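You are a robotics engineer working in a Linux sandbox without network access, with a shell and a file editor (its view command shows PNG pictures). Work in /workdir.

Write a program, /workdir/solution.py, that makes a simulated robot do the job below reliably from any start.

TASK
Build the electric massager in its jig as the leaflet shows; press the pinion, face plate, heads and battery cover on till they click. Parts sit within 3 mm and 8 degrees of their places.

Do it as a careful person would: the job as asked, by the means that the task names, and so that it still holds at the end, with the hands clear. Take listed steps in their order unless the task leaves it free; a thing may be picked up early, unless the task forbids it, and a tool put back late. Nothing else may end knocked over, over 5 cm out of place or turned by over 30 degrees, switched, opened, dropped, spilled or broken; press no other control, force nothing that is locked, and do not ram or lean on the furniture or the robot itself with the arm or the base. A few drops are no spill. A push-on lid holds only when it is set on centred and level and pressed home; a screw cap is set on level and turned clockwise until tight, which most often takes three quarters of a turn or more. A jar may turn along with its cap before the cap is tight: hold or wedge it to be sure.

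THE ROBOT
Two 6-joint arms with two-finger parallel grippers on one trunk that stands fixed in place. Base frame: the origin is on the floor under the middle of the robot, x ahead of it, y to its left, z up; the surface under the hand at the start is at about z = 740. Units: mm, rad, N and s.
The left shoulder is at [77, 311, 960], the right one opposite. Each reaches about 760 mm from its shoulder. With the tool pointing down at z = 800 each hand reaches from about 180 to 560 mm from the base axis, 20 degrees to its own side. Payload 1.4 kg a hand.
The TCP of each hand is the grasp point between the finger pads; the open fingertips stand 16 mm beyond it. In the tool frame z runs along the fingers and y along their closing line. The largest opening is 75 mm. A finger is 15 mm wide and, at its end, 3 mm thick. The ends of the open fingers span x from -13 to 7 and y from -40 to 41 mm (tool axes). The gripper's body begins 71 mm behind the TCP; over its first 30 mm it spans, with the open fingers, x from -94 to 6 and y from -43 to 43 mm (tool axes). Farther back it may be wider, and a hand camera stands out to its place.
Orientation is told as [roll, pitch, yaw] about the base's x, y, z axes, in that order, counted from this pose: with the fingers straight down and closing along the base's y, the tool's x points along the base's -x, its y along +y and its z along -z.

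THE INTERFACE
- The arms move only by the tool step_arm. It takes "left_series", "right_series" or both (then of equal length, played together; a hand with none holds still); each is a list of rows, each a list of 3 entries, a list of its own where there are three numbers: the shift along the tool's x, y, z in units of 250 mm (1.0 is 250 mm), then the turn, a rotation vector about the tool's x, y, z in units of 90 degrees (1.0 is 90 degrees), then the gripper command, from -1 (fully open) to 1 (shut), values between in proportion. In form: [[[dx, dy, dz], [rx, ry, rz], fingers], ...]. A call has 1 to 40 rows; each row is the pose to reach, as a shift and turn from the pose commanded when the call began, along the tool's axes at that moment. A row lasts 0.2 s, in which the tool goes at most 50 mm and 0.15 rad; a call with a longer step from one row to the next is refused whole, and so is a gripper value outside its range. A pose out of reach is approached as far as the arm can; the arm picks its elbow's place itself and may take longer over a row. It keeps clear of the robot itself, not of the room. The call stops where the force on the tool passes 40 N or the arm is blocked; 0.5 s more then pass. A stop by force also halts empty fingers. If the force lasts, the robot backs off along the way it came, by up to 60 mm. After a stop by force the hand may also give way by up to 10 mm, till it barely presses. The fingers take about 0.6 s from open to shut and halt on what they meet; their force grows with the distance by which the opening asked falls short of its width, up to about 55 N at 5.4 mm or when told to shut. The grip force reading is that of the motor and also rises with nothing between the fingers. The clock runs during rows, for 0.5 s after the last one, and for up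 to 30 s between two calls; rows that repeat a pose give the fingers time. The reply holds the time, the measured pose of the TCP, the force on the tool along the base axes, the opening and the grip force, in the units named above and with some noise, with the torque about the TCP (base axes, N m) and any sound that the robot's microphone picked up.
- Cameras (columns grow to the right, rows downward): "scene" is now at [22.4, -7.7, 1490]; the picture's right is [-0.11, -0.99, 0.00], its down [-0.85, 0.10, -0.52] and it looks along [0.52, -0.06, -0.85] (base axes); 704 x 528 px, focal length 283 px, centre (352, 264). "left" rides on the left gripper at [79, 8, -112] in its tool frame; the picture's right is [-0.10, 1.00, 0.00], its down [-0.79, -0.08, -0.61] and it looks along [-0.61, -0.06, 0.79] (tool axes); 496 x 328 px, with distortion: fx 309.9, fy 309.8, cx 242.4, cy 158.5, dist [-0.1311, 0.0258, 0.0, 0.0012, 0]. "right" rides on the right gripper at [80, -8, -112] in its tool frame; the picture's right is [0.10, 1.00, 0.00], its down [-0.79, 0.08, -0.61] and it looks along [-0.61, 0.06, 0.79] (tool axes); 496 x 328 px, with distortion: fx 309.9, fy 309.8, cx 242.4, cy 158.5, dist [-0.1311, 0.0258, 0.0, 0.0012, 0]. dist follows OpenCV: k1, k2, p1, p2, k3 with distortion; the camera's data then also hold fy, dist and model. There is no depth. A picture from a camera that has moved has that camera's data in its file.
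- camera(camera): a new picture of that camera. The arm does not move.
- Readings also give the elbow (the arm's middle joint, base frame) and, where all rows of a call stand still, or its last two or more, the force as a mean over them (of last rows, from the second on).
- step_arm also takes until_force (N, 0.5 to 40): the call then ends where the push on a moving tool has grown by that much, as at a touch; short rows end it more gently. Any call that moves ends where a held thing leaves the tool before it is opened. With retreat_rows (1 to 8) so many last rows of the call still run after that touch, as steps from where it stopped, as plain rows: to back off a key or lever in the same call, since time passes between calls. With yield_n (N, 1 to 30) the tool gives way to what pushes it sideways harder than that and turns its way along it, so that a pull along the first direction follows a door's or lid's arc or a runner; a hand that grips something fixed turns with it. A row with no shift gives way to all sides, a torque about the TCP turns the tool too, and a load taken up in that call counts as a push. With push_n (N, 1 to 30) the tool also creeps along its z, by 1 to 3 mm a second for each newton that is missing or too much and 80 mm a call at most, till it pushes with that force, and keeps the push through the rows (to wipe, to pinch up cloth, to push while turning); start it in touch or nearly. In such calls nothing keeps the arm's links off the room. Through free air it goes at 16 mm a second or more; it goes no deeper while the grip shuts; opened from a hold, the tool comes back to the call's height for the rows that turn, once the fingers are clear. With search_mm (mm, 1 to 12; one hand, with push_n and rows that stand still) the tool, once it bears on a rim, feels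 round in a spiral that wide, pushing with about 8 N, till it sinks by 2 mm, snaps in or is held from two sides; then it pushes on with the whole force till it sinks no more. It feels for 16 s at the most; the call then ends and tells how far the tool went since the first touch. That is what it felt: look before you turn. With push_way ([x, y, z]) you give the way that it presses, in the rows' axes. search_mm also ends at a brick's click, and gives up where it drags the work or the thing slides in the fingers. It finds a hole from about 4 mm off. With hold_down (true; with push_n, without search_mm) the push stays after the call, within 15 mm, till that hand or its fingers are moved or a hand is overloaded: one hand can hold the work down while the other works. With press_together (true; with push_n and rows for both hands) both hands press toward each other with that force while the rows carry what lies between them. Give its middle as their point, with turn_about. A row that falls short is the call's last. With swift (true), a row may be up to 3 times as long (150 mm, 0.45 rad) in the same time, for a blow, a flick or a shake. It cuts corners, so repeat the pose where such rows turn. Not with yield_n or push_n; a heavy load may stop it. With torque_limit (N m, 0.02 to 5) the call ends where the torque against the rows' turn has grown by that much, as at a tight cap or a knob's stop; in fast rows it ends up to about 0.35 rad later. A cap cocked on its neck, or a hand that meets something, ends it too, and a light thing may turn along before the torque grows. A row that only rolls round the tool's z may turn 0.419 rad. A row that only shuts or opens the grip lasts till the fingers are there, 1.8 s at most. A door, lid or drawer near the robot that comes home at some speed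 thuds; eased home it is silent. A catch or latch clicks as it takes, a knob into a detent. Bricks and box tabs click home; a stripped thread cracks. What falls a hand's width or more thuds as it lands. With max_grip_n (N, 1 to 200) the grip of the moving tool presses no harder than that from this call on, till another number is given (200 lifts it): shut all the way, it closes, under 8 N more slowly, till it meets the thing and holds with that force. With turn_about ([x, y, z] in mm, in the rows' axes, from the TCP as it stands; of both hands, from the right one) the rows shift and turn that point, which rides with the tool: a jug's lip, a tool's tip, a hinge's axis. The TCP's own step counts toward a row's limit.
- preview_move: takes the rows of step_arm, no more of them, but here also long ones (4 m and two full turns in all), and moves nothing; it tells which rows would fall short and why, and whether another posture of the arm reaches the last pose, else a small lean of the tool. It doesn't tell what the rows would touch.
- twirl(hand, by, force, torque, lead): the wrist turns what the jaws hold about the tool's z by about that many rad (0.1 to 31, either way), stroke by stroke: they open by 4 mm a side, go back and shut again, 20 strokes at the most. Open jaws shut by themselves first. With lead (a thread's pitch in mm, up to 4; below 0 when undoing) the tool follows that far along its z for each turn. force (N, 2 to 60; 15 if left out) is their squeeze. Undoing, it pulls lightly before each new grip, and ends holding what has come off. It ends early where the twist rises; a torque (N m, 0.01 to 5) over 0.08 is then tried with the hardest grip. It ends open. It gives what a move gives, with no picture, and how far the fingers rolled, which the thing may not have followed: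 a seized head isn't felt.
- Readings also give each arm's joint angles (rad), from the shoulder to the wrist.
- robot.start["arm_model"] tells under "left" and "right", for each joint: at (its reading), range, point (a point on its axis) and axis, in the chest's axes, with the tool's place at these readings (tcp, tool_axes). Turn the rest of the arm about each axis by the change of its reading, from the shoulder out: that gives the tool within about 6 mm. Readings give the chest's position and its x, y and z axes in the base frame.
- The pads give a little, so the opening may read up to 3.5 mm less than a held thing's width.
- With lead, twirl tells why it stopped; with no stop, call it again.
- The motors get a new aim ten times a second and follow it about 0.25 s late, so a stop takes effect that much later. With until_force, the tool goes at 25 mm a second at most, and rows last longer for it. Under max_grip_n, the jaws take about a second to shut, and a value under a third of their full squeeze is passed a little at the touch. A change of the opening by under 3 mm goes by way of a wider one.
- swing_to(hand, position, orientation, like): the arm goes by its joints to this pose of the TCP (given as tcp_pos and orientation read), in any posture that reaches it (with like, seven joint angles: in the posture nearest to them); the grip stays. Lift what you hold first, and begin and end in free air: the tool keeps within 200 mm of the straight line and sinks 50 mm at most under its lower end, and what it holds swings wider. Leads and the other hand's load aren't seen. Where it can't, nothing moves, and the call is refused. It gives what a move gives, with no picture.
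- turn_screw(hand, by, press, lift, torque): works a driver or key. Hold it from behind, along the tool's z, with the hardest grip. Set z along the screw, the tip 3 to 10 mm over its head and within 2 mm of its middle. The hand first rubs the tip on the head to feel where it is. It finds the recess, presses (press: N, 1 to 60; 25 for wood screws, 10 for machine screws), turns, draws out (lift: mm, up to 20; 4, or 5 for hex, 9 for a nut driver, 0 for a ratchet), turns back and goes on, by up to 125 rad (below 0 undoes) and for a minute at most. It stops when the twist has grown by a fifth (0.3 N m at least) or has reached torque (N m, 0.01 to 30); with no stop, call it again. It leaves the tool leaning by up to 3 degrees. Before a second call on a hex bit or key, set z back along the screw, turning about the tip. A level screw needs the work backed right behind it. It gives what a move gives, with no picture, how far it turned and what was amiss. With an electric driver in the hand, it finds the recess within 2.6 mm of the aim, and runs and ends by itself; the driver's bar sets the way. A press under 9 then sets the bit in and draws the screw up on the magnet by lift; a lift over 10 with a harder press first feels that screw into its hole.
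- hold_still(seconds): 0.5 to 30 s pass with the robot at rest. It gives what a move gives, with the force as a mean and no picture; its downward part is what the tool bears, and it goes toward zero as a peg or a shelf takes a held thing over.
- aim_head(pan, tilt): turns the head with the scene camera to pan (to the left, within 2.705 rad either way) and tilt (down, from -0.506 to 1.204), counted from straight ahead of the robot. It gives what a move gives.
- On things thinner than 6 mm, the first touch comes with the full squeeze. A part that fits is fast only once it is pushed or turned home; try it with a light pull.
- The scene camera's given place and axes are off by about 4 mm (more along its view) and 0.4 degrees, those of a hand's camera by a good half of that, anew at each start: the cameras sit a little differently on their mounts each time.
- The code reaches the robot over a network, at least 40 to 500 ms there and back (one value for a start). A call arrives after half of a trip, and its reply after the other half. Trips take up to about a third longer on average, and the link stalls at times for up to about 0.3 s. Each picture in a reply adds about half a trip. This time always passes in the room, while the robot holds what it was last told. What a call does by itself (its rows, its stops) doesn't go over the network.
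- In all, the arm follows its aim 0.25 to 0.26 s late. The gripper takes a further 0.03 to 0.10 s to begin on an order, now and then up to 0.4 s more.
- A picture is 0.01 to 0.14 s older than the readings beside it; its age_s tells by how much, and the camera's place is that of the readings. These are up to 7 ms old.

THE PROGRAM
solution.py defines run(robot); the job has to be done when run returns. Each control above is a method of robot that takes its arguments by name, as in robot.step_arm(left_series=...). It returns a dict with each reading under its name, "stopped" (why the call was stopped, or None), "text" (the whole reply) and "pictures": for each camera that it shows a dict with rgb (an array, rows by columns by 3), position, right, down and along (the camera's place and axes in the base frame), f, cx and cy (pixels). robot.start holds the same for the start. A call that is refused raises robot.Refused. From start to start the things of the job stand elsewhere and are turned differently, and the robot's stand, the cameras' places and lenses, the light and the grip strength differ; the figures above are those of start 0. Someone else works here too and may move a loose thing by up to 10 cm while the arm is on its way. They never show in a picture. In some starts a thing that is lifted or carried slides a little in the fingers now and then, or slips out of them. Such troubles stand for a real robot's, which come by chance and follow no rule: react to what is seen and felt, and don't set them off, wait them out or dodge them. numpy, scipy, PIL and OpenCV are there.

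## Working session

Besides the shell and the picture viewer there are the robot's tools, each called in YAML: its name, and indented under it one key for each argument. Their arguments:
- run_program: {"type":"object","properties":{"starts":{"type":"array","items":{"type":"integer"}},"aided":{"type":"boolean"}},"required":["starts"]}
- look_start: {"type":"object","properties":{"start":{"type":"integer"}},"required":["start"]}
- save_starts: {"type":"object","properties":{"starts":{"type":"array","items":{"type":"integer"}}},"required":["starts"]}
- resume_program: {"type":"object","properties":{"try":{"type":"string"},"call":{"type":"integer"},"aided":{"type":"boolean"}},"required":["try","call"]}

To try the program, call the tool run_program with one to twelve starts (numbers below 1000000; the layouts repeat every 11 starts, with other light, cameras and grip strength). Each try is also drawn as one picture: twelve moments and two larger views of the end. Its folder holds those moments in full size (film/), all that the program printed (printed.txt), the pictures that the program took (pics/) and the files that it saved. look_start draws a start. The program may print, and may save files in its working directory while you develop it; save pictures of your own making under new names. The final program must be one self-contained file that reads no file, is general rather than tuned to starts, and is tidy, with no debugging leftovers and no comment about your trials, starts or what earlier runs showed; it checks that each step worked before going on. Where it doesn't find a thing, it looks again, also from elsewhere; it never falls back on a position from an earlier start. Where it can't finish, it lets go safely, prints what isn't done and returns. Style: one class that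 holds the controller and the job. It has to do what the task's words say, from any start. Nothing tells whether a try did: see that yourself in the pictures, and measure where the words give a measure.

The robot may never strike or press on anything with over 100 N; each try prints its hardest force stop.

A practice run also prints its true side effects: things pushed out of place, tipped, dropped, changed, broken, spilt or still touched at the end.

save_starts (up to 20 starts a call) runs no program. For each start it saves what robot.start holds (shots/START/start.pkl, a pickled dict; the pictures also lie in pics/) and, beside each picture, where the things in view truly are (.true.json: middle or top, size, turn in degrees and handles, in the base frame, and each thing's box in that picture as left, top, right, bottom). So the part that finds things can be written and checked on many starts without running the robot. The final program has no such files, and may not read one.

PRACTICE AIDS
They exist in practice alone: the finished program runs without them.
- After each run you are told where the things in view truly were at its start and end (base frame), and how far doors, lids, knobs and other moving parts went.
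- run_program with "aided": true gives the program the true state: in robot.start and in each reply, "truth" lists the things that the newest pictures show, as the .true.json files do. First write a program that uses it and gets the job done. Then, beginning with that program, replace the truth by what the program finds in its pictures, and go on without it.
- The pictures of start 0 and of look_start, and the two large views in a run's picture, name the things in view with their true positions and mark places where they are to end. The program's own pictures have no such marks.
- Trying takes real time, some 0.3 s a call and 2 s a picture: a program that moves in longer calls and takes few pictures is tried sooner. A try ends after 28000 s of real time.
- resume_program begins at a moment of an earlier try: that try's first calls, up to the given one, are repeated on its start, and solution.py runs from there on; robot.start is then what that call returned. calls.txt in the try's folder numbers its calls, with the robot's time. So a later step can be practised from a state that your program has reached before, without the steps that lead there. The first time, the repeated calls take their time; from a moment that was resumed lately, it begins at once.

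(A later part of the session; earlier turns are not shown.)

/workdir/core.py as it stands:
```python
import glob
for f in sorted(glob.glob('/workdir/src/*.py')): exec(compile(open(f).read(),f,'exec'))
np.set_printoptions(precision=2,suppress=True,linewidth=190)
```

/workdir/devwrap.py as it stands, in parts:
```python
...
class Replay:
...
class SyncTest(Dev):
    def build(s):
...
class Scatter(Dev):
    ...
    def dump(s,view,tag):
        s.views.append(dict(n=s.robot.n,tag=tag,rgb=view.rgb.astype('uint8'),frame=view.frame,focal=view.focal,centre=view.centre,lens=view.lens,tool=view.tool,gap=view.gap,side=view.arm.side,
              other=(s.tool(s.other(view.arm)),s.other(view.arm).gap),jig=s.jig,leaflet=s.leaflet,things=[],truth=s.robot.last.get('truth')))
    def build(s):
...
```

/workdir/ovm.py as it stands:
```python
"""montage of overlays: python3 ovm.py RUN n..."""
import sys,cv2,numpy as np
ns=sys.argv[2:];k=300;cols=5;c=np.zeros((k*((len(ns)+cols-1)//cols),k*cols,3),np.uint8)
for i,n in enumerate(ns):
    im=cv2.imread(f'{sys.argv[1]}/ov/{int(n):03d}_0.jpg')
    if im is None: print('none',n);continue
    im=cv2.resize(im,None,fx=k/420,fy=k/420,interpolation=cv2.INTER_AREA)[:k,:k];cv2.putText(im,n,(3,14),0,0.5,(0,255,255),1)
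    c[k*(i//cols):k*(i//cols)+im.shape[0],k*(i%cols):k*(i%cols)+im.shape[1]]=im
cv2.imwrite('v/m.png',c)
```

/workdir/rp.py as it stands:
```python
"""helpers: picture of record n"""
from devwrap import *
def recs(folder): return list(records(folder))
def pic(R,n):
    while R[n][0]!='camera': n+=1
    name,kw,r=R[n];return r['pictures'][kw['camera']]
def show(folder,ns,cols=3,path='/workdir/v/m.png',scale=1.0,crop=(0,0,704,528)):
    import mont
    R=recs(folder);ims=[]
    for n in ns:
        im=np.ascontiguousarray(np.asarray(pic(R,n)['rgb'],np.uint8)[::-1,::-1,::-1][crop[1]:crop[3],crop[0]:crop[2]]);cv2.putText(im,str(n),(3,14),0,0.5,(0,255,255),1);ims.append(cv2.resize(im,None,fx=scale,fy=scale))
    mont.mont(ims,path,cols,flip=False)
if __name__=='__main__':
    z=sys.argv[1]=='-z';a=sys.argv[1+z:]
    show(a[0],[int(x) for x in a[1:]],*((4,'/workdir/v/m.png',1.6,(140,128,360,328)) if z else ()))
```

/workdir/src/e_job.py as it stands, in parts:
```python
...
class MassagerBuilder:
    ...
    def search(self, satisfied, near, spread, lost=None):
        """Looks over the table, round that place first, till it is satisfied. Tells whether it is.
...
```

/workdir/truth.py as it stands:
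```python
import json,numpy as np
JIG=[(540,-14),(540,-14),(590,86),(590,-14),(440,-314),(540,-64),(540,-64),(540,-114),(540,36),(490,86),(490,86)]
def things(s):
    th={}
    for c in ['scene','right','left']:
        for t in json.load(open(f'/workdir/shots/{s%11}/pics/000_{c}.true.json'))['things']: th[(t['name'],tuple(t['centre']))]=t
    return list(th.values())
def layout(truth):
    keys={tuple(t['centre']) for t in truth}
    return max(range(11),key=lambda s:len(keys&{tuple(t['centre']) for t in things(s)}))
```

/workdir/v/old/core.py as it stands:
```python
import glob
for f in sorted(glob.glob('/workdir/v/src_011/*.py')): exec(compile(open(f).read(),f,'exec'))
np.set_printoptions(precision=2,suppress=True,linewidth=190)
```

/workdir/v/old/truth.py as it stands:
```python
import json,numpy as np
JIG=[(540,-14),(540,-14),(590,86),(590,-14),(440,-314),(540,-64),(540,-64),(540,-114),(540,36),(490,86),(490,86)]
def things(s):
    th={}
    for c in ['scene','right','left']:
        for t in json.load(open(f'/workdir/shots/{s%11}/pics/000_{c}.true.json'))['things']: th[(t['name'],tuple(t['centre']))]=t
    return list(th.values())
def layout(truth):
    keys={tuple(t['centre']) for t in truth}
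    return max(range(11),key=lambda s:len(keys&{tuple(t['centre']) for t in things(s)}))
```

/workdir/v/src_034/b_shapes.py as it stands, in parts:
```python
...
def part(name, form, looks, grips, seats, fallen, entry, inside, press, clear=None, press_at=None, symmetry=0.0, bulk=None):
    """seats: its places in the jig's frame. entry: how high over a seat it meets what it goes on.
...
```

View /workdir/v/m.png

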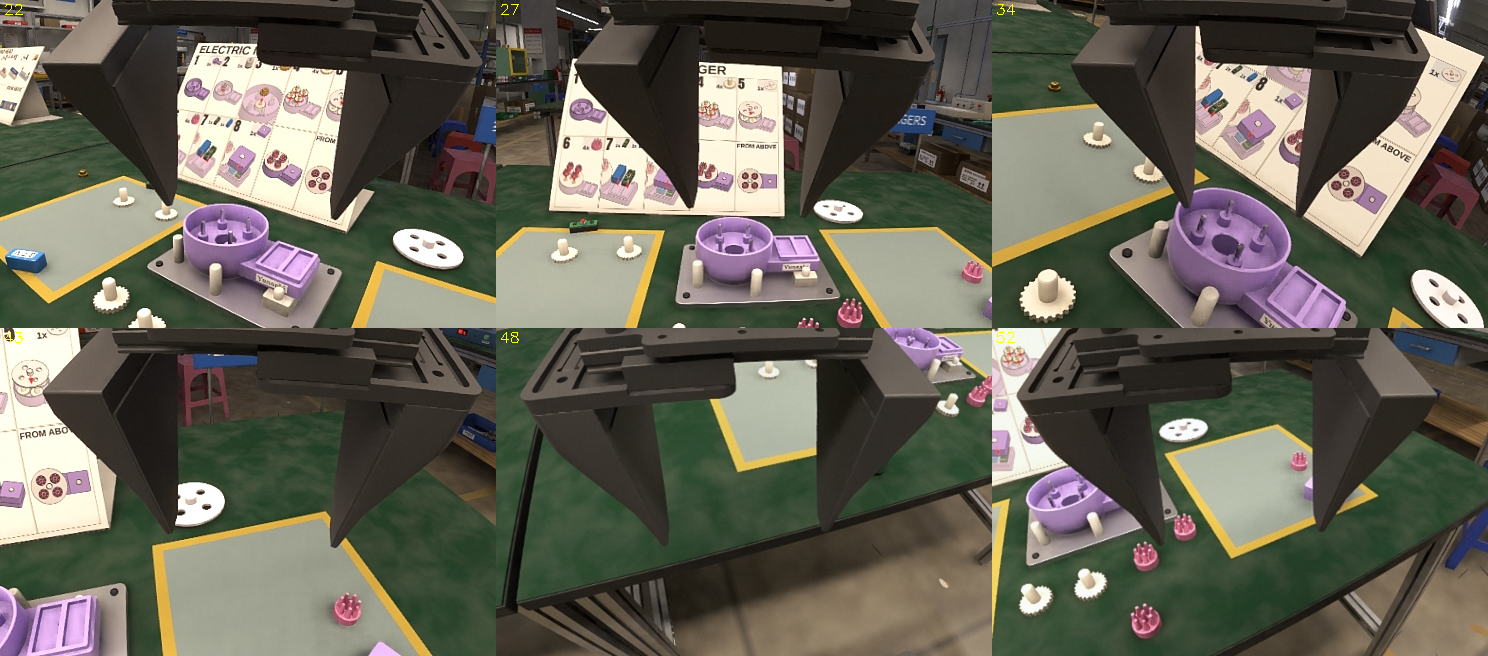

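```bash
cd /workdir; sed -n '/^def mark(/,/^def grasp_frame/p' src/b_shapes.py | head -30; sed -n '1,/^def marked_spots/p' src/d_finding.py; sed -n '/^def odd_spots/,/^def jig_in_scene/p' src/d_finding.py
```

```text
def mark(height, radii, red, blue, bright=30, share=0.5, rim=0.0, badge=None, pale=False):
    """What gives a part away from above: a level ring between the radii, at least this share of
    which has a colour (log ratios of red and blue to green, least brightness), a round rim, and a
    badge: points on its top that are yellower than some points round them. Strong light turns a pale top white."""
    return Record(height=height, radii=radii, red=red, blue=blue, bright=bright, share=share, rim=rim, badge=badge, pale=pale)


def grip(width, low, yaw=None, aheads=(1.0,), leeway=1.3, risk=0.0):
    """A way to hold a standing part: its width there, the fingertips' height over its foot, the
    hand's yaw (modulo half a turn; None if any), how far past its middle the fingertips may be,
    how far off they may be, and how much it counts against this grip to seat the part with it."""
    ways = list(itertools.product(YAWS if yaw is None else (yaw, yaw + np.pi), LEANS, aheads))
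    return Record(width=width, low=low, flat=yaw is not None, leeway=leeway, risk=risk,
                  frames=np.array([grasp_frame(low, *way) for way in ways]), costs=0.01 * np.abs(ways)[:, 2])


def falls(waist, tilts, rights_itself, spins=(0.0,), looks=None):
    """How a part may lie once it has fallen over: the height of its widest place, the tilts and the spins at
    which it comes to rest, the tilt from which it drops back on its foot, and its colours if they aren't
    those of its mark."""
    return Record(waist=waist, tilts=np.radians(tilts), rights_itself=np.radians(rights_itself), spins=spins, looks=looks)


def part(name, form, looks, grips, seats, fallen, entry, inside, press, clear=None, press_at=None, symmetry=0.0, bulk=None):
    """seats: its places in the jig's frame. entry: how high over a seat it meets what it goes on.
    inside: the height under which it is surely on its way in. press: the height under which it may
    be pressed, and the most force. clear: the height over which it may move sideways. press_at: where
    a fingertip can press it, if it has to click. symmetry: the turn after which it fits again.
    bulk: solids for the hand to keep clear of."""
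    outline = np.vstack([form.edges(200 * unit(np.array([a, b, z])))[:, :3] for a, b in SIGNS for z in (-1, 1)])


# ---------------------------------------------------------------- finding things on the table

CELL = 1.5
WASHED_OUT = 243


def likeness(colours, looks):
    """How well the colours suit the mark, from 0 to 1."""
    logs = np.log(colours + 8)
    result = np.clip((colours.max(-1) - looks.bright) / 20 + 0.5, 0, 1)
    for channel, (low, high) in ((0, looks.red), (2, looks.blue)):
        tint = logs[..., channel] - logs[..., 1]
        low = np.where(looks.pale & (colours[..., channel] > WASHED_OUT), -0.06, low)
        result = result * np.clip(np.minimum(tint - low, high - tint) / 0.08 + 0.5, 0, 1)
    return result


def table_grid(low, high, cell):
    return np.stack(np.meshgrid(np.arange(low[0], high[0], cell), np.arange(low[1], high[1], cell), [TABLE]), -1)[:, :, 0]


def rim_score(colours, radius):
    """How much of a circle of this radius (cells) round each cell is an edge."""
    slopes = [cv2.Scharr(colours, -1, *order) / 32 for order in ((1, 0), (0, 1))]
    score = np.zeros(colours.shape[:2], np.float32)
    for angle in np.arange(10) * np.pi / 10:
        cos, sin = float(np.cos(angle)), float(np.sin(angle))
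        across, along = (cv2.transform(cv2.multiply(slope, slope), np.full((1, 3), 1 / 3))
                         for slope in (cos * slopes[0] + sin * slopes[1], cos * slopes[1] - sin * slopes[0]))
        edge = np.sqrt(across / (across + 4 * along + 60))
        for way in (-radius, radius):
            score += cv2.warpAffine(edge, np.array([[1, 0, way * cos], [0, 1, way * sin]]), edge.shape[::-1]) / 20
    return score


def marked_spots(view, looks, grid):
def odd_spots(view, part, grid):
    """The points over a grid on the table at which the view shows something of the part's size, the clearest first."""
    points = grid + Z * min(part.radius, part.height / 2, 12)
    colours = 60 * np.log(colours_at(view.smooth, project(view, points)) + 25)
    free = cv2.erode(np.float32(unblocked(view, points.reshape(-1, 3)).reshape(points.shape[:2])), np.ones((5, 5)))
    dx, dy = (cv2.Scharr(colours, -1, *order) / 32 for order in ((1, 0), (0, 1)))
    products = np.stack([(dx * dx).mean(-1), (dy * dy).mean(-1), (dx * dy).mean(-1)], -1)
    products *= (free / (products[..., 0] + products[..., 1] + 12))[..., None]
    size = 0.7 * max(part.radius, part.height / 2) / (grid[0, 1, 0] - grid[0, 0, 0])
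    xx, yy, xy = np.moveaxis(cv2.GaussianBlur(products, (0, 0), size), -1, 0)
    score = (xx + yy) / 2 - np.hypot((xx - yy) / 2, xy)
    good = (score > 0.025) & (score >= cv2.dilate(score, np.ones((2 * int(size) + 1,) * 2)))
    return points[good][np.argsort(-score[good])]


def colours_on(view, part, frame, points):
    """The colours of those of a part's points that the view shows."""
    points = points[~hidden(points, carry(inverse(frame), view.frame[:3, 3]), part.shape.solids, -1.0)]
    points = carry(frame, points)
    return colours_at(view.smooth, project(view, points))[unblocked(view, points)]


def badge_seen(view, part, frame):
    """1 if a part at this frame shows its badge, -1 if it should and doesn't, else 0."""
    to_eye = unit(view.frame[:3, 3] - frame[:3, 3])
    colours = [colours_on(view, part, frame, samples[:, :3]) for samples in part.mark.badge or ()]
    if not colours or min(map(len, colours)) < 4 or to_eye @ frame[:3, 2] < 0.2:
        return 0
    badge, round_it = (np.median(np.log((rgb[:, :2].mean(1) + 8) / (rgb[:, 2] + 8))) for rgb in colours)
    return 1 if badge > round_it + 0.08 or (part.mark.pale and np.median(colours[1][:, 2]) > WASHED_OUT) else -1


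def shows_mark(view, part, frame):
    """Whether a standing part at this frame has its colours."""
    looks = part.mark
    points = carry(frame, np.vstack([ring(radius, looks.height)[:, :3] for radius in np.linspace(*looks.radii, 5)[1:]]))
    colours = colours_at(view.smooth, project(view, points))[unblocked(view, points)]
    badge = badge_seen(view, part, frame)
    return badge > 0 if badge else len(colours) < 8 or likeness(colours, looks).mean() > 0.6 * looks.share


def on_sight_line(view, frame, height, point):
    """The frame shifted along the table till the view shows its point of this height where it shows that point."""
    eye, own = view.frame[:3, 3], carry(frame, Z * height)
    return pose(eye + (point - eye) * (own[2] - eye[2]) / (point[2] - eye[2]) - own) @ frame


def onto_table(view, part, frame):
    """The frame of a part at rest on the table that looks most like this one in the view."""
    return on_sight_line(view, settled(part, frame), part.height / 2, carry(frame, Z * part.height / 2))


def strangeness(view, points, spot, size):
    """How unlike the table round a thing of this size at the spot the view shows the points, from 0 to 1."""
    def tints(points):
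        return np.log(colours_at(view.smooth, project(view, points)) + 15) @ [[1, 0, 0], [-1, -1, 0.25], [0, 1, 0]]

    around = table_grid(spot[:2] - 2 * size - 80, spot[:2] + 2 * size + 80, 2.0).reshape(-1, 3)
    around = around[np.linalg.norm(np.cross(around - spot, unit(spot - view.frame[:3, 3])), axis=1) > 1.8 * size]
    distances, _ = KDTree(tints(around[unblocked(view, around)]).reshape(-1, 3)).query(tints(points), [6])
    return np.clip(distances[:, 0] / 0.05 - 0.7, 0, 1)


def dropped_at(view, part, spot, unexpected):
    """The best fit of a part whose middle is near the spot, standing or in any way in which it may have fallen.
    Its outline, the patch that differs from the table and its colours all count, and whether the frame is unexpected."""
    eye, size = view.frame[:3, 3], max(part.radius, part.height / 2)
    steps = np.linspace(-2, 2, 49) * size
    screen = spot + np.array(list(itertools.product(steps, steps))) @ view.frame[:3, :2].T
    screen = screen[unblocked(view, screen)]
    strange = strangeness(view, screen, spot, size)
    coloured = likeness(colours_at(view.smooth, project(view, screen)), part.fallen.looks or part.mark)
    if strange @ coloured < 25:
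        return Record(frame=pose(spot), match=0.0, count=0)

    def bonus(frame):
        under = hidden(carry(inverse(frame), 1.5 * screen - 0.5 * eye), carry(inverse(frame), eye), part.shape.solids, -0.3)
        overlap = strange[under].sum() / (1 + under.sum() + strange[~under].sum())
        return (0.8 * overlap + 0.4 * coloured[under].sum() / (1 + under.sum()) + 0.12 * badge_seen(view, part, frame)
                - 0.1 * unexpected(frame) - 0.6)

    frames = [resting(part, spot, heading, tilt, spin) for tilt in part.fallen.tilts if tilt < 3
              for spin in part.fallen.spins for heading in np.arange(0, 6.2, 0.22)]
    frames += [resting(part, spot, heading, tilt, 0.0) for tilt in (0, *part.fallen.tilts) if not 0 < tilt < 3
               for heading in np.arange(0, part.shape.period + 0.01, 0.15)]
    frames = [on_sight_line(view, frame, part.height / 2, spot) for frame in frames]
    pixels, trust = size * view.focal[0] / np.linalg.norm(spot - eye), trust_of(8, 8, 2, 3, 3, 8)
    coarse = brightened(view, min(1.0, 16 / pixels))
    found = locate(part.shape, coarse, frames, min(pixels + 4, 19), trust, count=12, bonus=bonus)
    frame = onto_table(view, part, found.frame)
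    found.frame = locate(part.shape, view, spun(frame, tooth_turns(part.shape)), 3, trust).frame
    return found


def jig_in_scene(view):
```

```bash
cd /workdir; sed -n '/ASKEW switch/,$p' runs/034_start2002/trace.txt | grep -vE "SWINGING|held|align|try|urged" | cut -c1-170 | head -75
```

```text
339 t742 ASKEW switch 
339 t742 release 2.3 
343 t747 rests at [1.8 -0.09 4.5 0.15 -0.26 -0.16] 0.64 
343 t747 PLAN switch True right 42 [30.0 30.0] 245 [5.5 2.0] 2.3 [543.7 -75.3] [541.9 -75.2] [0.00 0.00] 
345 t754 sight switch 0.53 0.33 116 [3.2 0.61 -2.2 0.01 -0.13 7.8] 
347 t758 sight switch 0.51 0.21 117 [-1.3 3.5 0.07 -0.01 -0.07 4.6] 
347 t758 grasp miss [-2.5 4.0 2.5 -0.35 -0.04 4.8] 
350 t762 sight switch 0.45 0.21 115 [0.08 0.14 -0.26 0.05 -0.05 0.89] 
350 t762 grasp miss [-1.9 1.5 0.13 -0.14 0.06 0.75] 
351 t764 gripped 42.1 55.0 
358 t779 lowered [-0.41 1.5 6.7] [1.0 -0.40 4.7] 
360 t782 pressed [-0.14 1.4 6.0] [-0.40 -0.10 5.8] 4 
363 t787 lowered [0.87 0.08 5.2] [0.50 0.00 3.3] 
365 t789 pressed [0.96 0.16 4.1] [1.7 -0.30 6.6] 4 
368 t795 lowered [-1.1 -0.25 5.7] [1.9 -0.30 4.6] 
370 t797 pressed [-0.98 -0.92 4.7] [-0.10 0.10 5.7] 4 
373 t802 lowered [-0.49 -0.52 6.4] [0.40 -0.60 4.9] 
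375 t805 pressed [-0.39 -1.4 5.5] [0.40 -0.50 4.6] 4 
378 t810 lowered [-1.4 1.5 7.1] [2.6 -0.80 6.2] 
382 t816 lowered [-2.8 0.00 6.5] [0.20 0.10 4.6] 
384 t819 pressed [-2.5 -0.71 5.7] [2.6 -0.60 6.1] 4 
388 t825 lowered [0.68 0.93 6.0] [0.00 -1.9 3.2] 
390 t827 pressed [1.1 -0.86 4.7] [-0.20 0.40 5.9] 4 
393 t833 lowered [-2.4 2.5 7.3] [2.1 -0.70 6.0] 
397 t839 lowered [-0.02 -1.9 7.4] [0.90 -1.6 4.1] 
402 t846 lowered [-2.9 5.4 7.6] [-2.7 -1.3 4.4] 
406 t852 lowered [-2.4 -0.24 7.2] [2.7 0.20 6.2] 
411 t859 lowered [0.88 1.3 7.5] [1.0 -0.20 5.3] 
416 t865 lowered [-0.31 -1.8 6.2] [-0.70 -0.90 4.2] 
418 t868 pressed [-0.33 -2.2 5.4] [4.4 0.20 7.8] 4 
422 t874 lowered [-1.8 2.9 7.4] [2.8 -0.30 6.9] 
425 t876 SETBACK the switch won't go in 
425 t876 RECOVER switch 42.1 42.1 [539.0 -76.9 808.5] 
433 t890 set down [547.8 -65.9 780.6] 779.9 [-5.1 -5.0 17.6] 
440 t899 PLAN battery cover False right 54 [25.0 25.0] False [15.0 15.0] 2.5 [415.6 -173.5] [490.0 -220.0] [0.00 0.00] 
442 t912 sight battery cover 0.85 0.33 164 [-2.7 3.4 1.1 0.42 0.04 -0.22] 
445 t916 sight battery cover 0.82 0.21 163 [-0.59 2.1 -0.24 0.22 0.01 0.22] 
445 t916 grasp miss [-1.9 2.8 0.08 -0.22 -0.04 0.03] 
447 t920 sight battery cover 0.81 0.21 164 [0.03 0.12 0.18 0.04 -0.02 -0.03] 
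447 t920 grasp miss [-1.2 1.4 0.04 -0.04 0.15 0.27] 
448 t922 gripped 52.9 55.5 
453 t936 set down [490.4 -220.7 740.6] 740.3 [-0.60 0.30 5.8] 
457 t941 sight battery cover 0.81 0.33 150 [0.47 0.00 1.3 -0.16 0.22 0.47] 
457 t941 PLAN battery cover False right 56 [25.0 25.0] False [15.0 15.0] 2.5 [490.8 -220.6] [490.0 -220.0] [0.00 0.00] 
459 t958 sight battery cover 0.81 0.33 147 [0.24 0.32 -1.0 0.15 -0.17 -0.26] 
461 t962 sight battery cover 0.59 0.21 164 [-0.64 2.7 -0.45 0.09 0.14 0.63] 
461 t962 grasp miss [-1.2 3.6 -0.17 0.44 0.20 0.86] 
463 t965 sight battery cover 0.59 0.21 165 [0.14 0.06 0.32 0.17 0.03 0.09] 
463 t965 grasp miss [-0.13 0.14 1.1 -0.08 -0.18 0.17] 
464 t967 gripped 55.1 55.3 
468 t976 set down [490.3 -219.6 739.9] 739.8 [-0.90 -0.40 5.8] 
472 t980 sight battery cover 0.82 0.33 140 [0.95 -1.7 1.2 0.09 -0.00 -0.49] 
472 t980 PLAN battery cover False right 54 [25.0 25.0] False [15.0 15.0] 2.5 [491.3 -221.2] [490.0 -220.0] [0.00 0.00] 
474 t997 sight battery cover 0.77 0.33 151 [-0.84 -1.6 -1.0 -0.17 0.29 0.12] 
476 t1001 sight battery cover 0.64 0.21 164 [0.48 -0.02 -0.39 -0.20 -0.04 0.48] 
476 t1001 grasp miss [-0.22 -0.40 0.56 -0.13 -0.07 0.64] 
477 t1002 gripped 52.9 54.7 
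481 t1012 set down [490.0 -220.2 740.1] 739.9 [-2.0 -1.2 5.9] 
485 t1016 sight battery cover 0.83 0.33 143 [0.42 -0.29 1.5 -0.17 0.23 0.21] 
485 t1016 PLAN battery False left 18 [25.0 25.0] False [12.8 14.4] 2.5 [464.6 243.9] [370.0 -20.0] [0.00 0.00] 
488 t1036 sight battery 0.78 0.33 100 [-1.2 0.59 -1.0 0.16 -0.07 -0.30] 
490 t1040 sight battery 0.74 0.21 100 [-0.79 -1.0 0.98 0.01 0.07 -0.45] 
490 t1040 grasp miss [-0.97 -0.10 0.93 0.11 0.16 -0.49] 
491 t1041 gripped 16.6 54.5 
496 t1057 set down [369.7 -19.6 740.6] 740.9 [-1.1 0.90 5.9] 
500 t1062 sight battery 0.84 0.33 100 [0.73 -0.80 1.2 -0.04 0.02 0.30] 
500 t1062 PLAN battery False left 42 [25.0 25.0] False [14.6 14.4] 2.5 [370.5 -20.3] [390.0 -20.0] [0.00 0.00] 
502 t1079 sight battery 0.82 0.33 100 [1.2 1.2 0.65 -0.02 -0.14 0.17] 
504 t1082 sight battery 0.64 0.21 100 [0.09 0.62 -0.35 -0.02 -0.05 -0.10] 
504 t1082 grasp miss [0.30 1.5 0.61 -0.13 -0.21 0.08] 
505 t1084 gripped 40.7 55.2 
508 t1092 set down [389.2 -18.9 741.1] 741.5 [0.00 0.20 4.2] 
512 t1097 sight battery 0.83 0.33 100 [0.84 -0.34 2.9 -0.07 -0.16 -0.02] 
512 t1097 PLAN battery False right 18 [25.0 25.0] False [15.0 14.4] 2.5 [390.0 -19.2] [390.0 -20.0] [0.00 0.00] 
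515 t1120 sight battery 0.89 0.33 100 [-1.4 2.1 -1.1 0.11 0.01 0.28] 
```

```bash
cd /workdir; python3 rp.py -z runs/034_start2002 343 345 347 350 353 355 361 420
```

```text
(no output)
```

View /workdir/v/m.png

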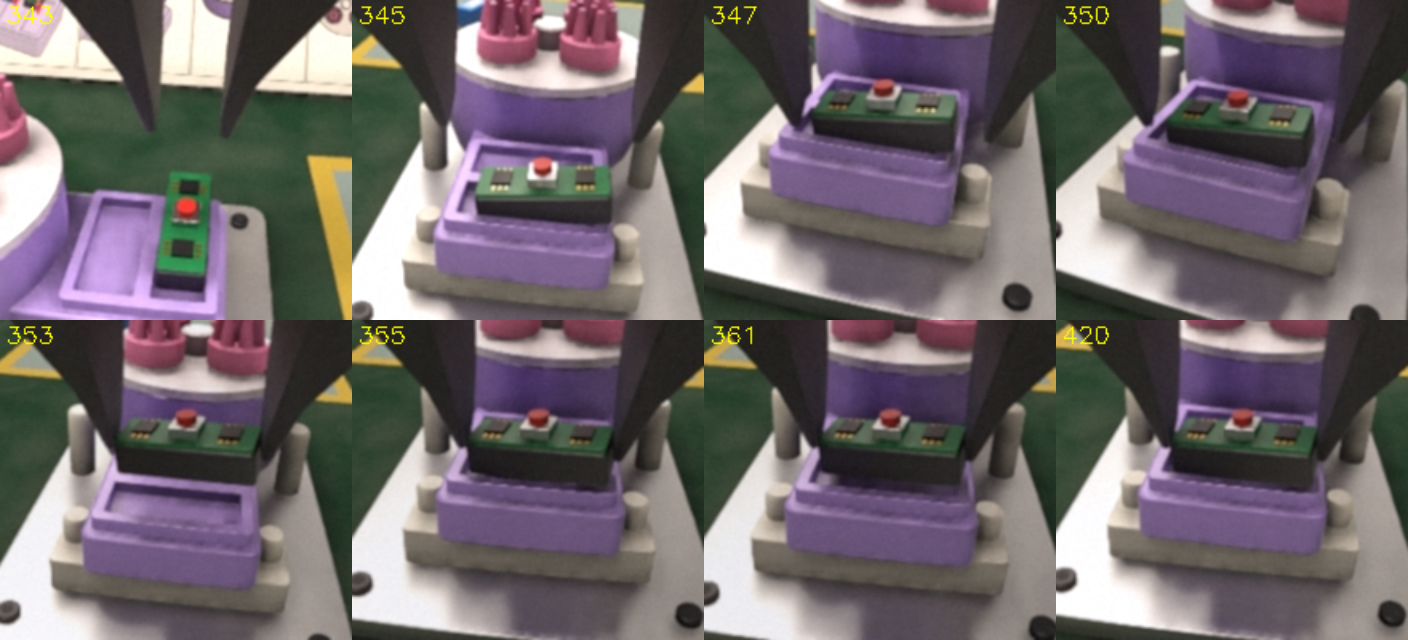

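```bash
cd /workdir; sed -n '/ASKEW switch/,$p' runs/034_start2002/trace.txt | grep -E "held|align" | head -8 | cut -c1-150; for r in 2000 2001 2003; do echo $r; grep -E "rests at|PLAN|ASKEW|gripped" runs/034_start$r/trace.txt | grep -A5 -E "ASKEW" | cut -c1-130; done
```

```text
353 t768 held 0.53 0.51 [-0.21 -0.20 0.09 -0.19 0.14 -0.03] [-0.49 -0.04 0.45 -0.01 -0.08 -0.09] 
353 t768 align [2.5 -3.1 20.7 -0.91 -0.70 -0.21] [0.00 0.00 0.00] 
355 t771 held 0.48 0.45 [-0.32 -1.7 0.87 -0.08 0.07 -0.04] [-0.46 0.11 0.45 0.20 -0.13 -0.04] 
355 t771 align [1.1 -2.5 6.0 0.37 0.07 -0.31] [0.00 0.00 0.00] 
357 t775 held 0.54 0.47 [-0.59 -1.2 0.81 0.88 0.06 -0.09] [-0.40 -0.20 0.64 0.26 -0.03 -0.08] 
357 t775 align [-0.54 -0.30 7.2 0.15 0.11 -0.30] [0.00 0.00 0.00] 
361 t782 held 0.49 0.45 [-0.49 0.24 -0.04 0.31 0.03 -0.06] [-0.39 -0.02 0.48 0.20 -0.12 -0.03] 
361 t782 align [0.90 3.7 5.0 0.46 -0.18 0.02] [-0.09 1.9 -1.6] 
2000
421 t880 ASKEW switch 
425 t884 rests at [1.1 0.25 1.2 -0.39 0.98 0.02] 0.56 
425 t884 PLAN battery False left 18 [25.0 25.0] False [14.0 14.4] 2.5 [289.5 111.7] [350.0 -40.0] [0.00 0.00] 
432 t902 gripped 16.8 58.3 
439 t916 PLAN battery True right 42 [40.0 40.0] 276 [15.0 6.6] 2.5 [353.3 -41.9] [493.5 45.3] [0.00 0.00] 
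446 t934 gripped 40.7 58.4 
454 t948 ASKEW battery 
459 t953 rests at [2.4 5.3 5.1 -0.68 -0.44 0.20] 0.72 
459 t953 PLAN battery False left 42 [25.0 25.0] False [8.3 14.4] 2.2 [496.0 50.6] [349.9 -39.9] [0.00 0.00] 
465 t974 gripped 40.7 58.3 
476 t991 PLAN battery True right 42 [40.0 40.0] 276 [15.0 6.6] 2.2 [352.2 -42.2] [493.5 45.3] [0.00 0.00] 
487 t1013 gripped 40.7 58.0 
2001
298 t674 ASKEW switch 
302 t679 rests at [-0.21 0.45 0.80 -0.02 -0.65 0.81] 0.60 
302 t679 PLAN battery False left 42 [25.0 25.0] False [6.4 14.4] 2.8 [576.4 145.9] [350.0 -40.0] [0.00 0.00] 
307 t692 gripped 40.7 53.8 
319 t712 PLAN battery True right 42 [35.0 35.0] 260 [15.0 6.5] 2.5 [354.0 -46.5] [492.0 52.3] [0.00 0.00] 
325 t729 gripped 40.7 54.0 
334 t752 ASKEW battery 
338 t758 rests at [-0.02 -0.05 0.57 0.20 -0.17 -0.07] 0.75 
338 t758 PLAN battery cover True right 56 [35.0 35.0] 169 [15.0 8.7] 2.8 [473.0 -217.6] [492.1 41.2] [0.00 0.00] 
345 t773 gripped 54.7 53.8 
2003
316 t792 ASKEW switch 
321 t798 rests at [0.87 1.8 1.1 -0.27 0.99 0.65] 0.45 
321 t798 PLAN battery False left 42 [30.0 30.0] False [13.4 14.4] 2.9 [621.9 261.2] [410.0 -20.0] [0.00 0.00] 
327 t817 gripped 40.8 57.9 
334 t833 PLAN battery True right 42 [30.0 30.0] 266 [15.0 6.5] 2.6 [408.6 -20.1] [544.0 -50.5] [0.00 0.00] 
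340 t852 gripped 40.8 58.0 
352 t875 ASKEW battery 
357 t880 rests at [-0.01 0.61 2.4 0.22 -0.10 0.27] 0.58 
357 t880 PLAN battery True right 42 [30.0 30.0] 266 [7.9 6.5] 2.3 [543.9 -49.9] [544.0 -50.5] [0.00 0.00] 
367 t896 gripped 40.8 57.8 
383 t921 rests at [0.04 0.30 2.6 0.52 0.00 -0.19] 0.60 
383 t921 PLAN battery True right 42 [47.0 47.0] 250 [7.8 6.6] 2.2 [544.0 -50.2] [544.0 -50.5] [0.00 0.00] 
```

```bash
cd /workdir; python3 ovm.py runs/034_start2002 343 345 350 353 355 361
```

```text
(no output)
```

View /workdir/v/m.png

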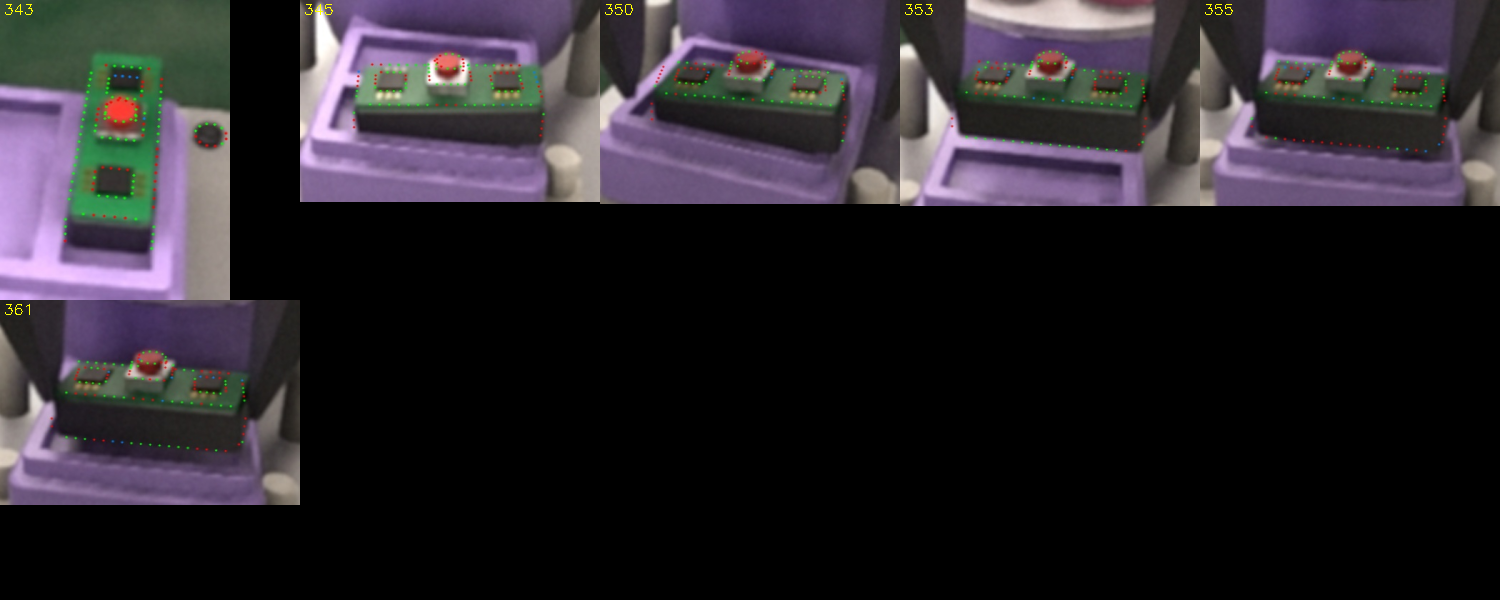

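```bash
cd /workdir; sed -n '/ASKEW battery/,$p' runs/034_start2003/trace.txt | grep -vE "SWINGING" | cut -c1-130 | head -44 | grep -E "rests|lowered|pressed|home|PLAN"; python3 ovm.py runs/034_start2003 321 357 383 $(grep "rests at" runs/034_start2003/trace.txt | tail -1 | awk '{print $1}')
```

```text
357 t880 rests at [-0.01 0.61 2.4 0.22 -0.10 0.27] 0.58 
357 t880 PLAN battery True right 42 [30.0 30.0] 266 [7.9 6.5] 2.3 [543.9 -49.9] [544.0 -50.5] [0.00 0.00] 
376 t912 lowered [-0.24 -1.2 2.3] [2.0 -0.60 3.8] 
377 t914 home [-0.23 -0.99 1.9] [1.1 0.10 5.5] 
378 t915 pressed [-0.57 -1.6 0.91] [-1.5 -0.70 7.0] 4 
383 t921 rests at [0.04 0.30 2.6 0.52 0.00 -0.19] 0.60 
383 t921 PLAN battery True right 42 [47.0 47.0] 250 [7.8 6.6] 2.2 [544.0 -50.2] [544.0 -50.5] [0.00 0.00] 
402 t954 lowered [-0.08 -0.32 0.70] [1.3 0.10 2.6] 
403 t956 pressed [-1.6 -3.2 -3.7] [-0.30 -1.1 5.8] 4 
408 t961 rests at [-0.22 0.38 2.8 -0.76 -0.18 2.0] 0.59 
408 t961 PLAN battery cover True right 56 [25.0 25.0] 164 [15.0 8.7] 2.9 [510.2 -362.2] [544.0 -61.5] [0.00 0.00] 
```

View /workdir/v/m.png

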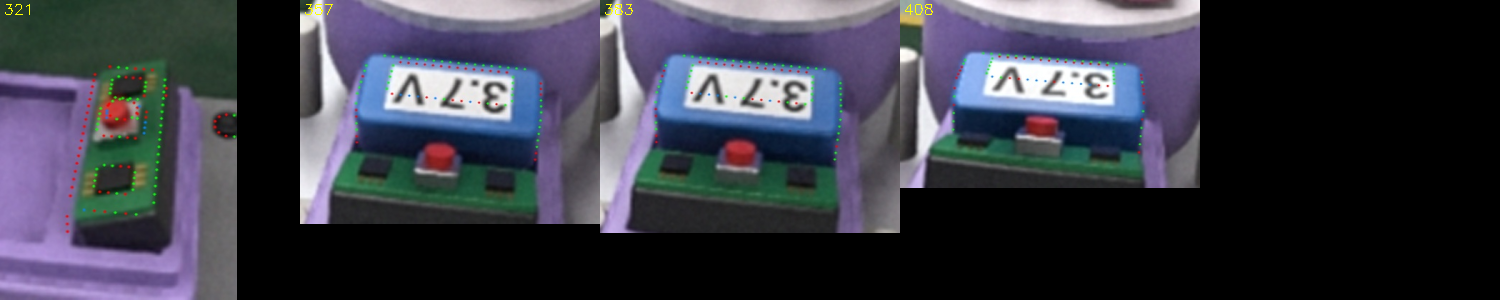

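```bash
cd /workdir; sed -n '/^def make_view/,/^def project/p' src/a_geometry.py; sed -n '/^def fit(/,$p' src/a_geometry.py; sed -n '/^def held_trust/,/^def /p' src/b_shapes.py | head -8; sed -n '/^def tooth_turns/,/^def /p' src/*.py | head -5
```

```text
def make_view(picture):
    """A picture with its lens and its camera's frame (x right, y down, z along the view)."""
    axes = np.array([picture["right"], picture["down"], picture["along"]]).T
    rgb = np.asarray(picture["rgb"], np.float32)
    return Record(rgb=rgb, smooth=cv2.GaussianBlur(rgb, (0, 0), 0.7), blockers=[],
                  frame=pose(picture["position"], Rotation.from_matrix(axes).as_matrix()),
                  focal=np.array([picture["f"], picture.get("fy", picture["f"])], float),
                  centre=np.array([picture["cx"], picture["cy"]], float) - 0.5,
                  lens=np.array(picture.get("dist", np.zeros(5)), float))


def brightened(view, scale):
    """The view with its picture scaled, and with more contrast in the dark."""
    rgb = cv2.resize(20 * np.sqrt(view.rgb + 4), None, fx=scale, fy=scale, interpolation=cv2.INTER_AREA)
    return Record(**{**vars(view), "rgb": rgb, "smooth": cv2.GaussianBlur(rgb, (0, 0), 0.7),
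                     "focal": view.focal * scale, "centre": (view.centre + 0.5) * scale - 0.5})


def project(view, points):
def fit(shape, views, frame, prior, trust, spreads=(2.5, 1.8, 1.2, 0.9, 0.7, 0.7)):
    """Moves the frame till the shape's edges lie on those of the views.

    With no shape, each view has its own. trust is the information matrix of the prior frame.
    Gives the frame, the share of the edges that were found, their number and their information.
    """
    shown = []
    for view in views:
        edges, seen = visible_edges(view, shape or view.shape, frame)
        if seen.sum() >= 4:
            shown.append((view, edges[seen]))
    if not shown:
        return Record(frame=frame, match=0.0, count=0, information=np.zeros((6, 6)))
    for spread in spreads:
        rates, offsets, weights = [], [], []
        for view, edges in shown:
            pixels, along, across = edges_in_picture(view, edges, frame)
            offset, weight = nearest_edges(edge_profiles(view, pixels, along, across, edges[:, 9], 2 * spread + 1), spread)
            rates.append(edge_rates(view, edges, frame, across))
            offsets.append(offset)
            weights.append(weight)
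        rates, offsets, weights = np.vstack(rates), np.concatenate(offsets), np.concatenate(weights)
        step, pull = np.zeros(6), trust @ difference(prior, frame)
        for _ in range(4):
            agree = weights / (1 + ((offsets - rates @ step) / (0.7 * spread)) ** 2) ** 2
            information = rates.T @ (rates * agree[:, None])
            step = np.linalg.solve(information + trust, rates.T @ (agree * offsets) + pull)
        frame = nudged(frame, step)
    left = offsets - rates @ step
    return Record(frame=frame, match=float(np.mean(weights * np.exp(-0.5 * (left / 0.7) ** 2))),
                  count=len(left), information=information)


def best_shifts(view, shape, frame, reach, count):
    """The frames, shifted across the view by up to reach px, at which the edges match best."""
    edges, seen = visible_edges(view, shape, frame)
    if seen.sum() < 4:
        return []
    edges = edges[seen][::max(1, seen.sum() // 250)]
    pixels, _, across = edges_in_picture(view, edges, frame)
    steps = np.arange(-round(reach), round(reach) + 1.0)
    shifts = np.stack(np.meshgrid(steps, steps), -1)
    track = pixels[:, None] + shifts.reshape(1, -1, 2)
    slope = colours_at(view.smooth, track - 0.7 * across[:, None]) - colours_at(view.smooth, track + 0.7 * across[:, None])
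    strength = (slope ** 2).mean(-1) * np.where(slope.mean(-1) * edges[:, 9:] < 0, 0.02, 1.0)
    score = np.sqrt(strength / (strength + 300.0)).mean(0).reshape(shifts.shape[:2]).astype(np.float32)
    peaks = score >= cv2.dilate(score, np.ones((3, 3)))
    order = np.argsort(-score[peaks])[:count]
    depth = (carry(frame, edges[:, :3].mean(0)) - view.frame[:3, 3]) @ view.frame[:3, 2]
    return [(float(value), pose(view.frame[:3, :2] @ (shift / view.focal * depth)) @ frame)
            for value, shift in zip(score[peaks][order], shifts[peaks][order])]


def trust_of(*deviations):
    """An information matrix from three deviations in mm and three in degrees."""
    return np.diag(1 / (np.array(deviations, float) * np.repeat([1, np.pi / 180], 3)) ** 2)


def locate(shape, view, frames, reach, trust, slack=1.0, count=4, bonus=lambda frame: 0.0):
    """The best fit of a shape within reach px of where one of the frames puts it."""
    starts = [(score + bonus(start), start) for frame in frames for score, start in best_shifts(view, shape, frame, reach, 3)]
    starts.sort(key=lambda start: -start[0])
    best = Record(frame=frames[0], match=0.0, count=0)
    for score, start in starts[:count]:
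        if score > 0.85 * starts[0][0] or best.match < 0.4:
            if slack > 1:
                start = fit(shape, [view], start, start, trust, (5, 4, 3, 3, 2.5, 2)).frame
            found = fit(shape, [view], start, start, trust)
            found.match += bonus(found.frame)
            best = max(best, found, key=lambda found: found.match)
    return best
def held_trust(tool, part, slack):
    """The information matrix of a held part's frame. It can slide only along the pads."""
    axes = block_diag(tool[:3, :3], tool[:3, :3])
    spread = axes @ np.linalg.inv(trust_of(1.2 * slack, 0.5, 1.2 * slack, 0.6, 0.9 * slack, 0.6)) @ axes.T
    spread[5, 5] += 0.0 if part.symmetry == np.pi else 0.01
    return np.linalg.inv(spread)


def tooth_turns(form):
    """The turns at which a toothed shape has to be tried."""
    return np.arange(4) * form.period / 4 if 0 < form.period < 1 else (0.0,)
```

```bash
cd /workdir; mkdir -p dump; cat > dumpv.py <<'EOF'
"""replay a run, keeping the views of take_stock (prepare phase) and inspect: python3 dumpv.py RUN"""
import sys,os,shutil
from devwrap import *
run=sys.argv[1];n=int(run.split('start')[-1]);items=[]
def slim(v): return dict(rgb=v.rgb.astype('uint8'),frame=v.frame,focal=v.focal,centre=v.centre,lens=v.lens,blockers=v.blockers)
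class R(Askew if 2000<=n<3000 else Dev):
    ready=False;pending=None
    def trace(s,*w,views=None,**k):
        if w[0]=='found': s.ready=True
        if w[0]=='rests at': items.append(dict(kind='inspect',n=s.robot.n,view=slim(views[0]),part=s.pending[0],frame=s.pending[1]))
    def inspect(s,arm,thing):
        s.pending=thing.part.name,thing.frame;super().inspect(arm,thing)
    def take_stock(s,view,near,reach,but=None):
        if not s.ready: items.append(dict(kind='stock',n=s.robot.n,view=slim(view),near=near,reach=reach,jig=s.jig,leaflet=s.leaflet))
        super().take_stock(view,near,reach,but)
try: R(Replay(run)).build()
except Done as e: print(run,e)
pickle.dump(items,open('dump/'+os.path.basename(run)+'.pkl','wb'))
EOF
rm -rf /tmp/srcfrozen; mkdir /tmp/srcfrozen; cp -r src core.py devwrap.py truth.py dumpv.py /tmp/srcfrozen/; cat core.py; cd /tmp/srcfrozen; sed -i 's#/workdir/src#/tmp/srcfrozen/src#' core.py; ln -s /workdir/dump dump; ln -s /workdir/runs runs
(ls -d runs/034_* runs/033_* runs/032_* | xargs -P2 -I{} sh -c 'OMP_NUM_THREADS=1 python3 dumpv.py {} >> /tmp/dumpv.log 2>&1' > /dev/null 2>&1 &) ; sleep 5; cat /tmp/dumpv.log
```

```text
import glob
for f in sorted(glob.glob('/workdir/src/*.py')): exec(compile(open(f).read(),f,'exec'))
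np.set_printoptions(precision=2,suppress=True,linewidth=190)
```

```bash
cd /workdir; cat > an30.py <<'EOF'
import sys,glob,re,numpy as np
rows={}
for pat in sys.argv[1:]:
  for d in sorted(glob.glob(pat)):
    try: L=open(d+'/trace.txt').read().split('\n')
    except: continue
    key=None;seq=[]
    for l in L:
        m=re.search(r'PLAN (.*?) (True|False) \w+ (\d+)',l)
        if m: key=(m[1],m[3]);seq=[]
        m=re.search(r'(lowered|urged|home|pressed) \[(.*?)\]',l)
        if m: seq.append(m[1][0]+m[2].split()[2])
        if 'rests at' in l and key[0] in('switch','battery'): rows.setdefault(key,[]).append((float(seq[-1][1:]),d[5:].replace('start',''),' '.join(seq[-7:])))
for k,r in rows.items():
    r.sort(reverse=True);print(k,len(r),np.round(np.percentile([x[0] for x in r],[10,25,50,75,90]),1))
    for x in r[:7]: print('    ',x[1],x[2])
EOF
python3 an30.py 'runs/02[1-9]_start??' 'runs/03*_start??' 'runs/03*_start???'
```

```text
('switch', '16') 42 [-1.6 -1.3 -0.8  0.5  1.4]
     033_89 l4.5 u4.1 p3.1 l3.2 u2.7 h2.2 p1.8
     026_73 l5.5 u5.4 p4.8 l6.3 u6.0 p1.8
     033_98 l2.4 h2.1 p1.7
     033_95 l6.0 u5.9 p5.6 l2.0 h1.9 p1.4
     023_62 l5.4 u5.4 p5.0 l2.1 h1.9 p1.4
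     033_87 l3.0 u2.8 h2.7 p2.6 l1.8 h1.5 p1.1
     034_106 u7.0 l5.9 u5.7 p5.5 l1.7 h1.6 p0.97
('battery', '42') 42 [-1.2 -0.7  0.   0.4  0.8]
     033_95 l5.1 u4.5 p4.2 l2.2 h1.8 p1.5
     033_97 p3.8 l6.7 u6.2 p6.1 l1.7 h1.6 p1.0
     034_106 l4.8 u4.9 p4.6 l1.4 h1.3 p0.85
     033_91 l4.6 u4.4 p3.0 l2.1 h2.1 p0.85
     023_64 l5.2 u5.3 p5.1 l1.2 h1.2 p0.80
     033_89 l5.8 u5.5 p4.8 l5.2 u1.9 h1.7 p0.78
     034_99 l4.4 u4.3 p0.63
('battery', '18') 5 [-1.3 -1.  -0.6 -0.5 -0.5]
     023_57 l1.4 h0.36 p-0.47
     033_90 l0.48 p-0.50
     034_101 l0.26 p-0.64
     032_79 l3.7 u3.2 p-0.97
     032_68 l-0.36 p-1.6
('switch', '42') 5 [-1.2 -1.2 -0.6  0.7  1.1]
     026_72 l2.2 h2.0 p1.4
     033_94 p4.3 l5.3 u4.8 p4.5 l1.4 h1.3 p0.66
     023_61 l0.07 p-0.62
     034_105 l3.4 u2.7 h1.2 p-1.2
     032_83 l2.2 h-0.44 p-1.2
```

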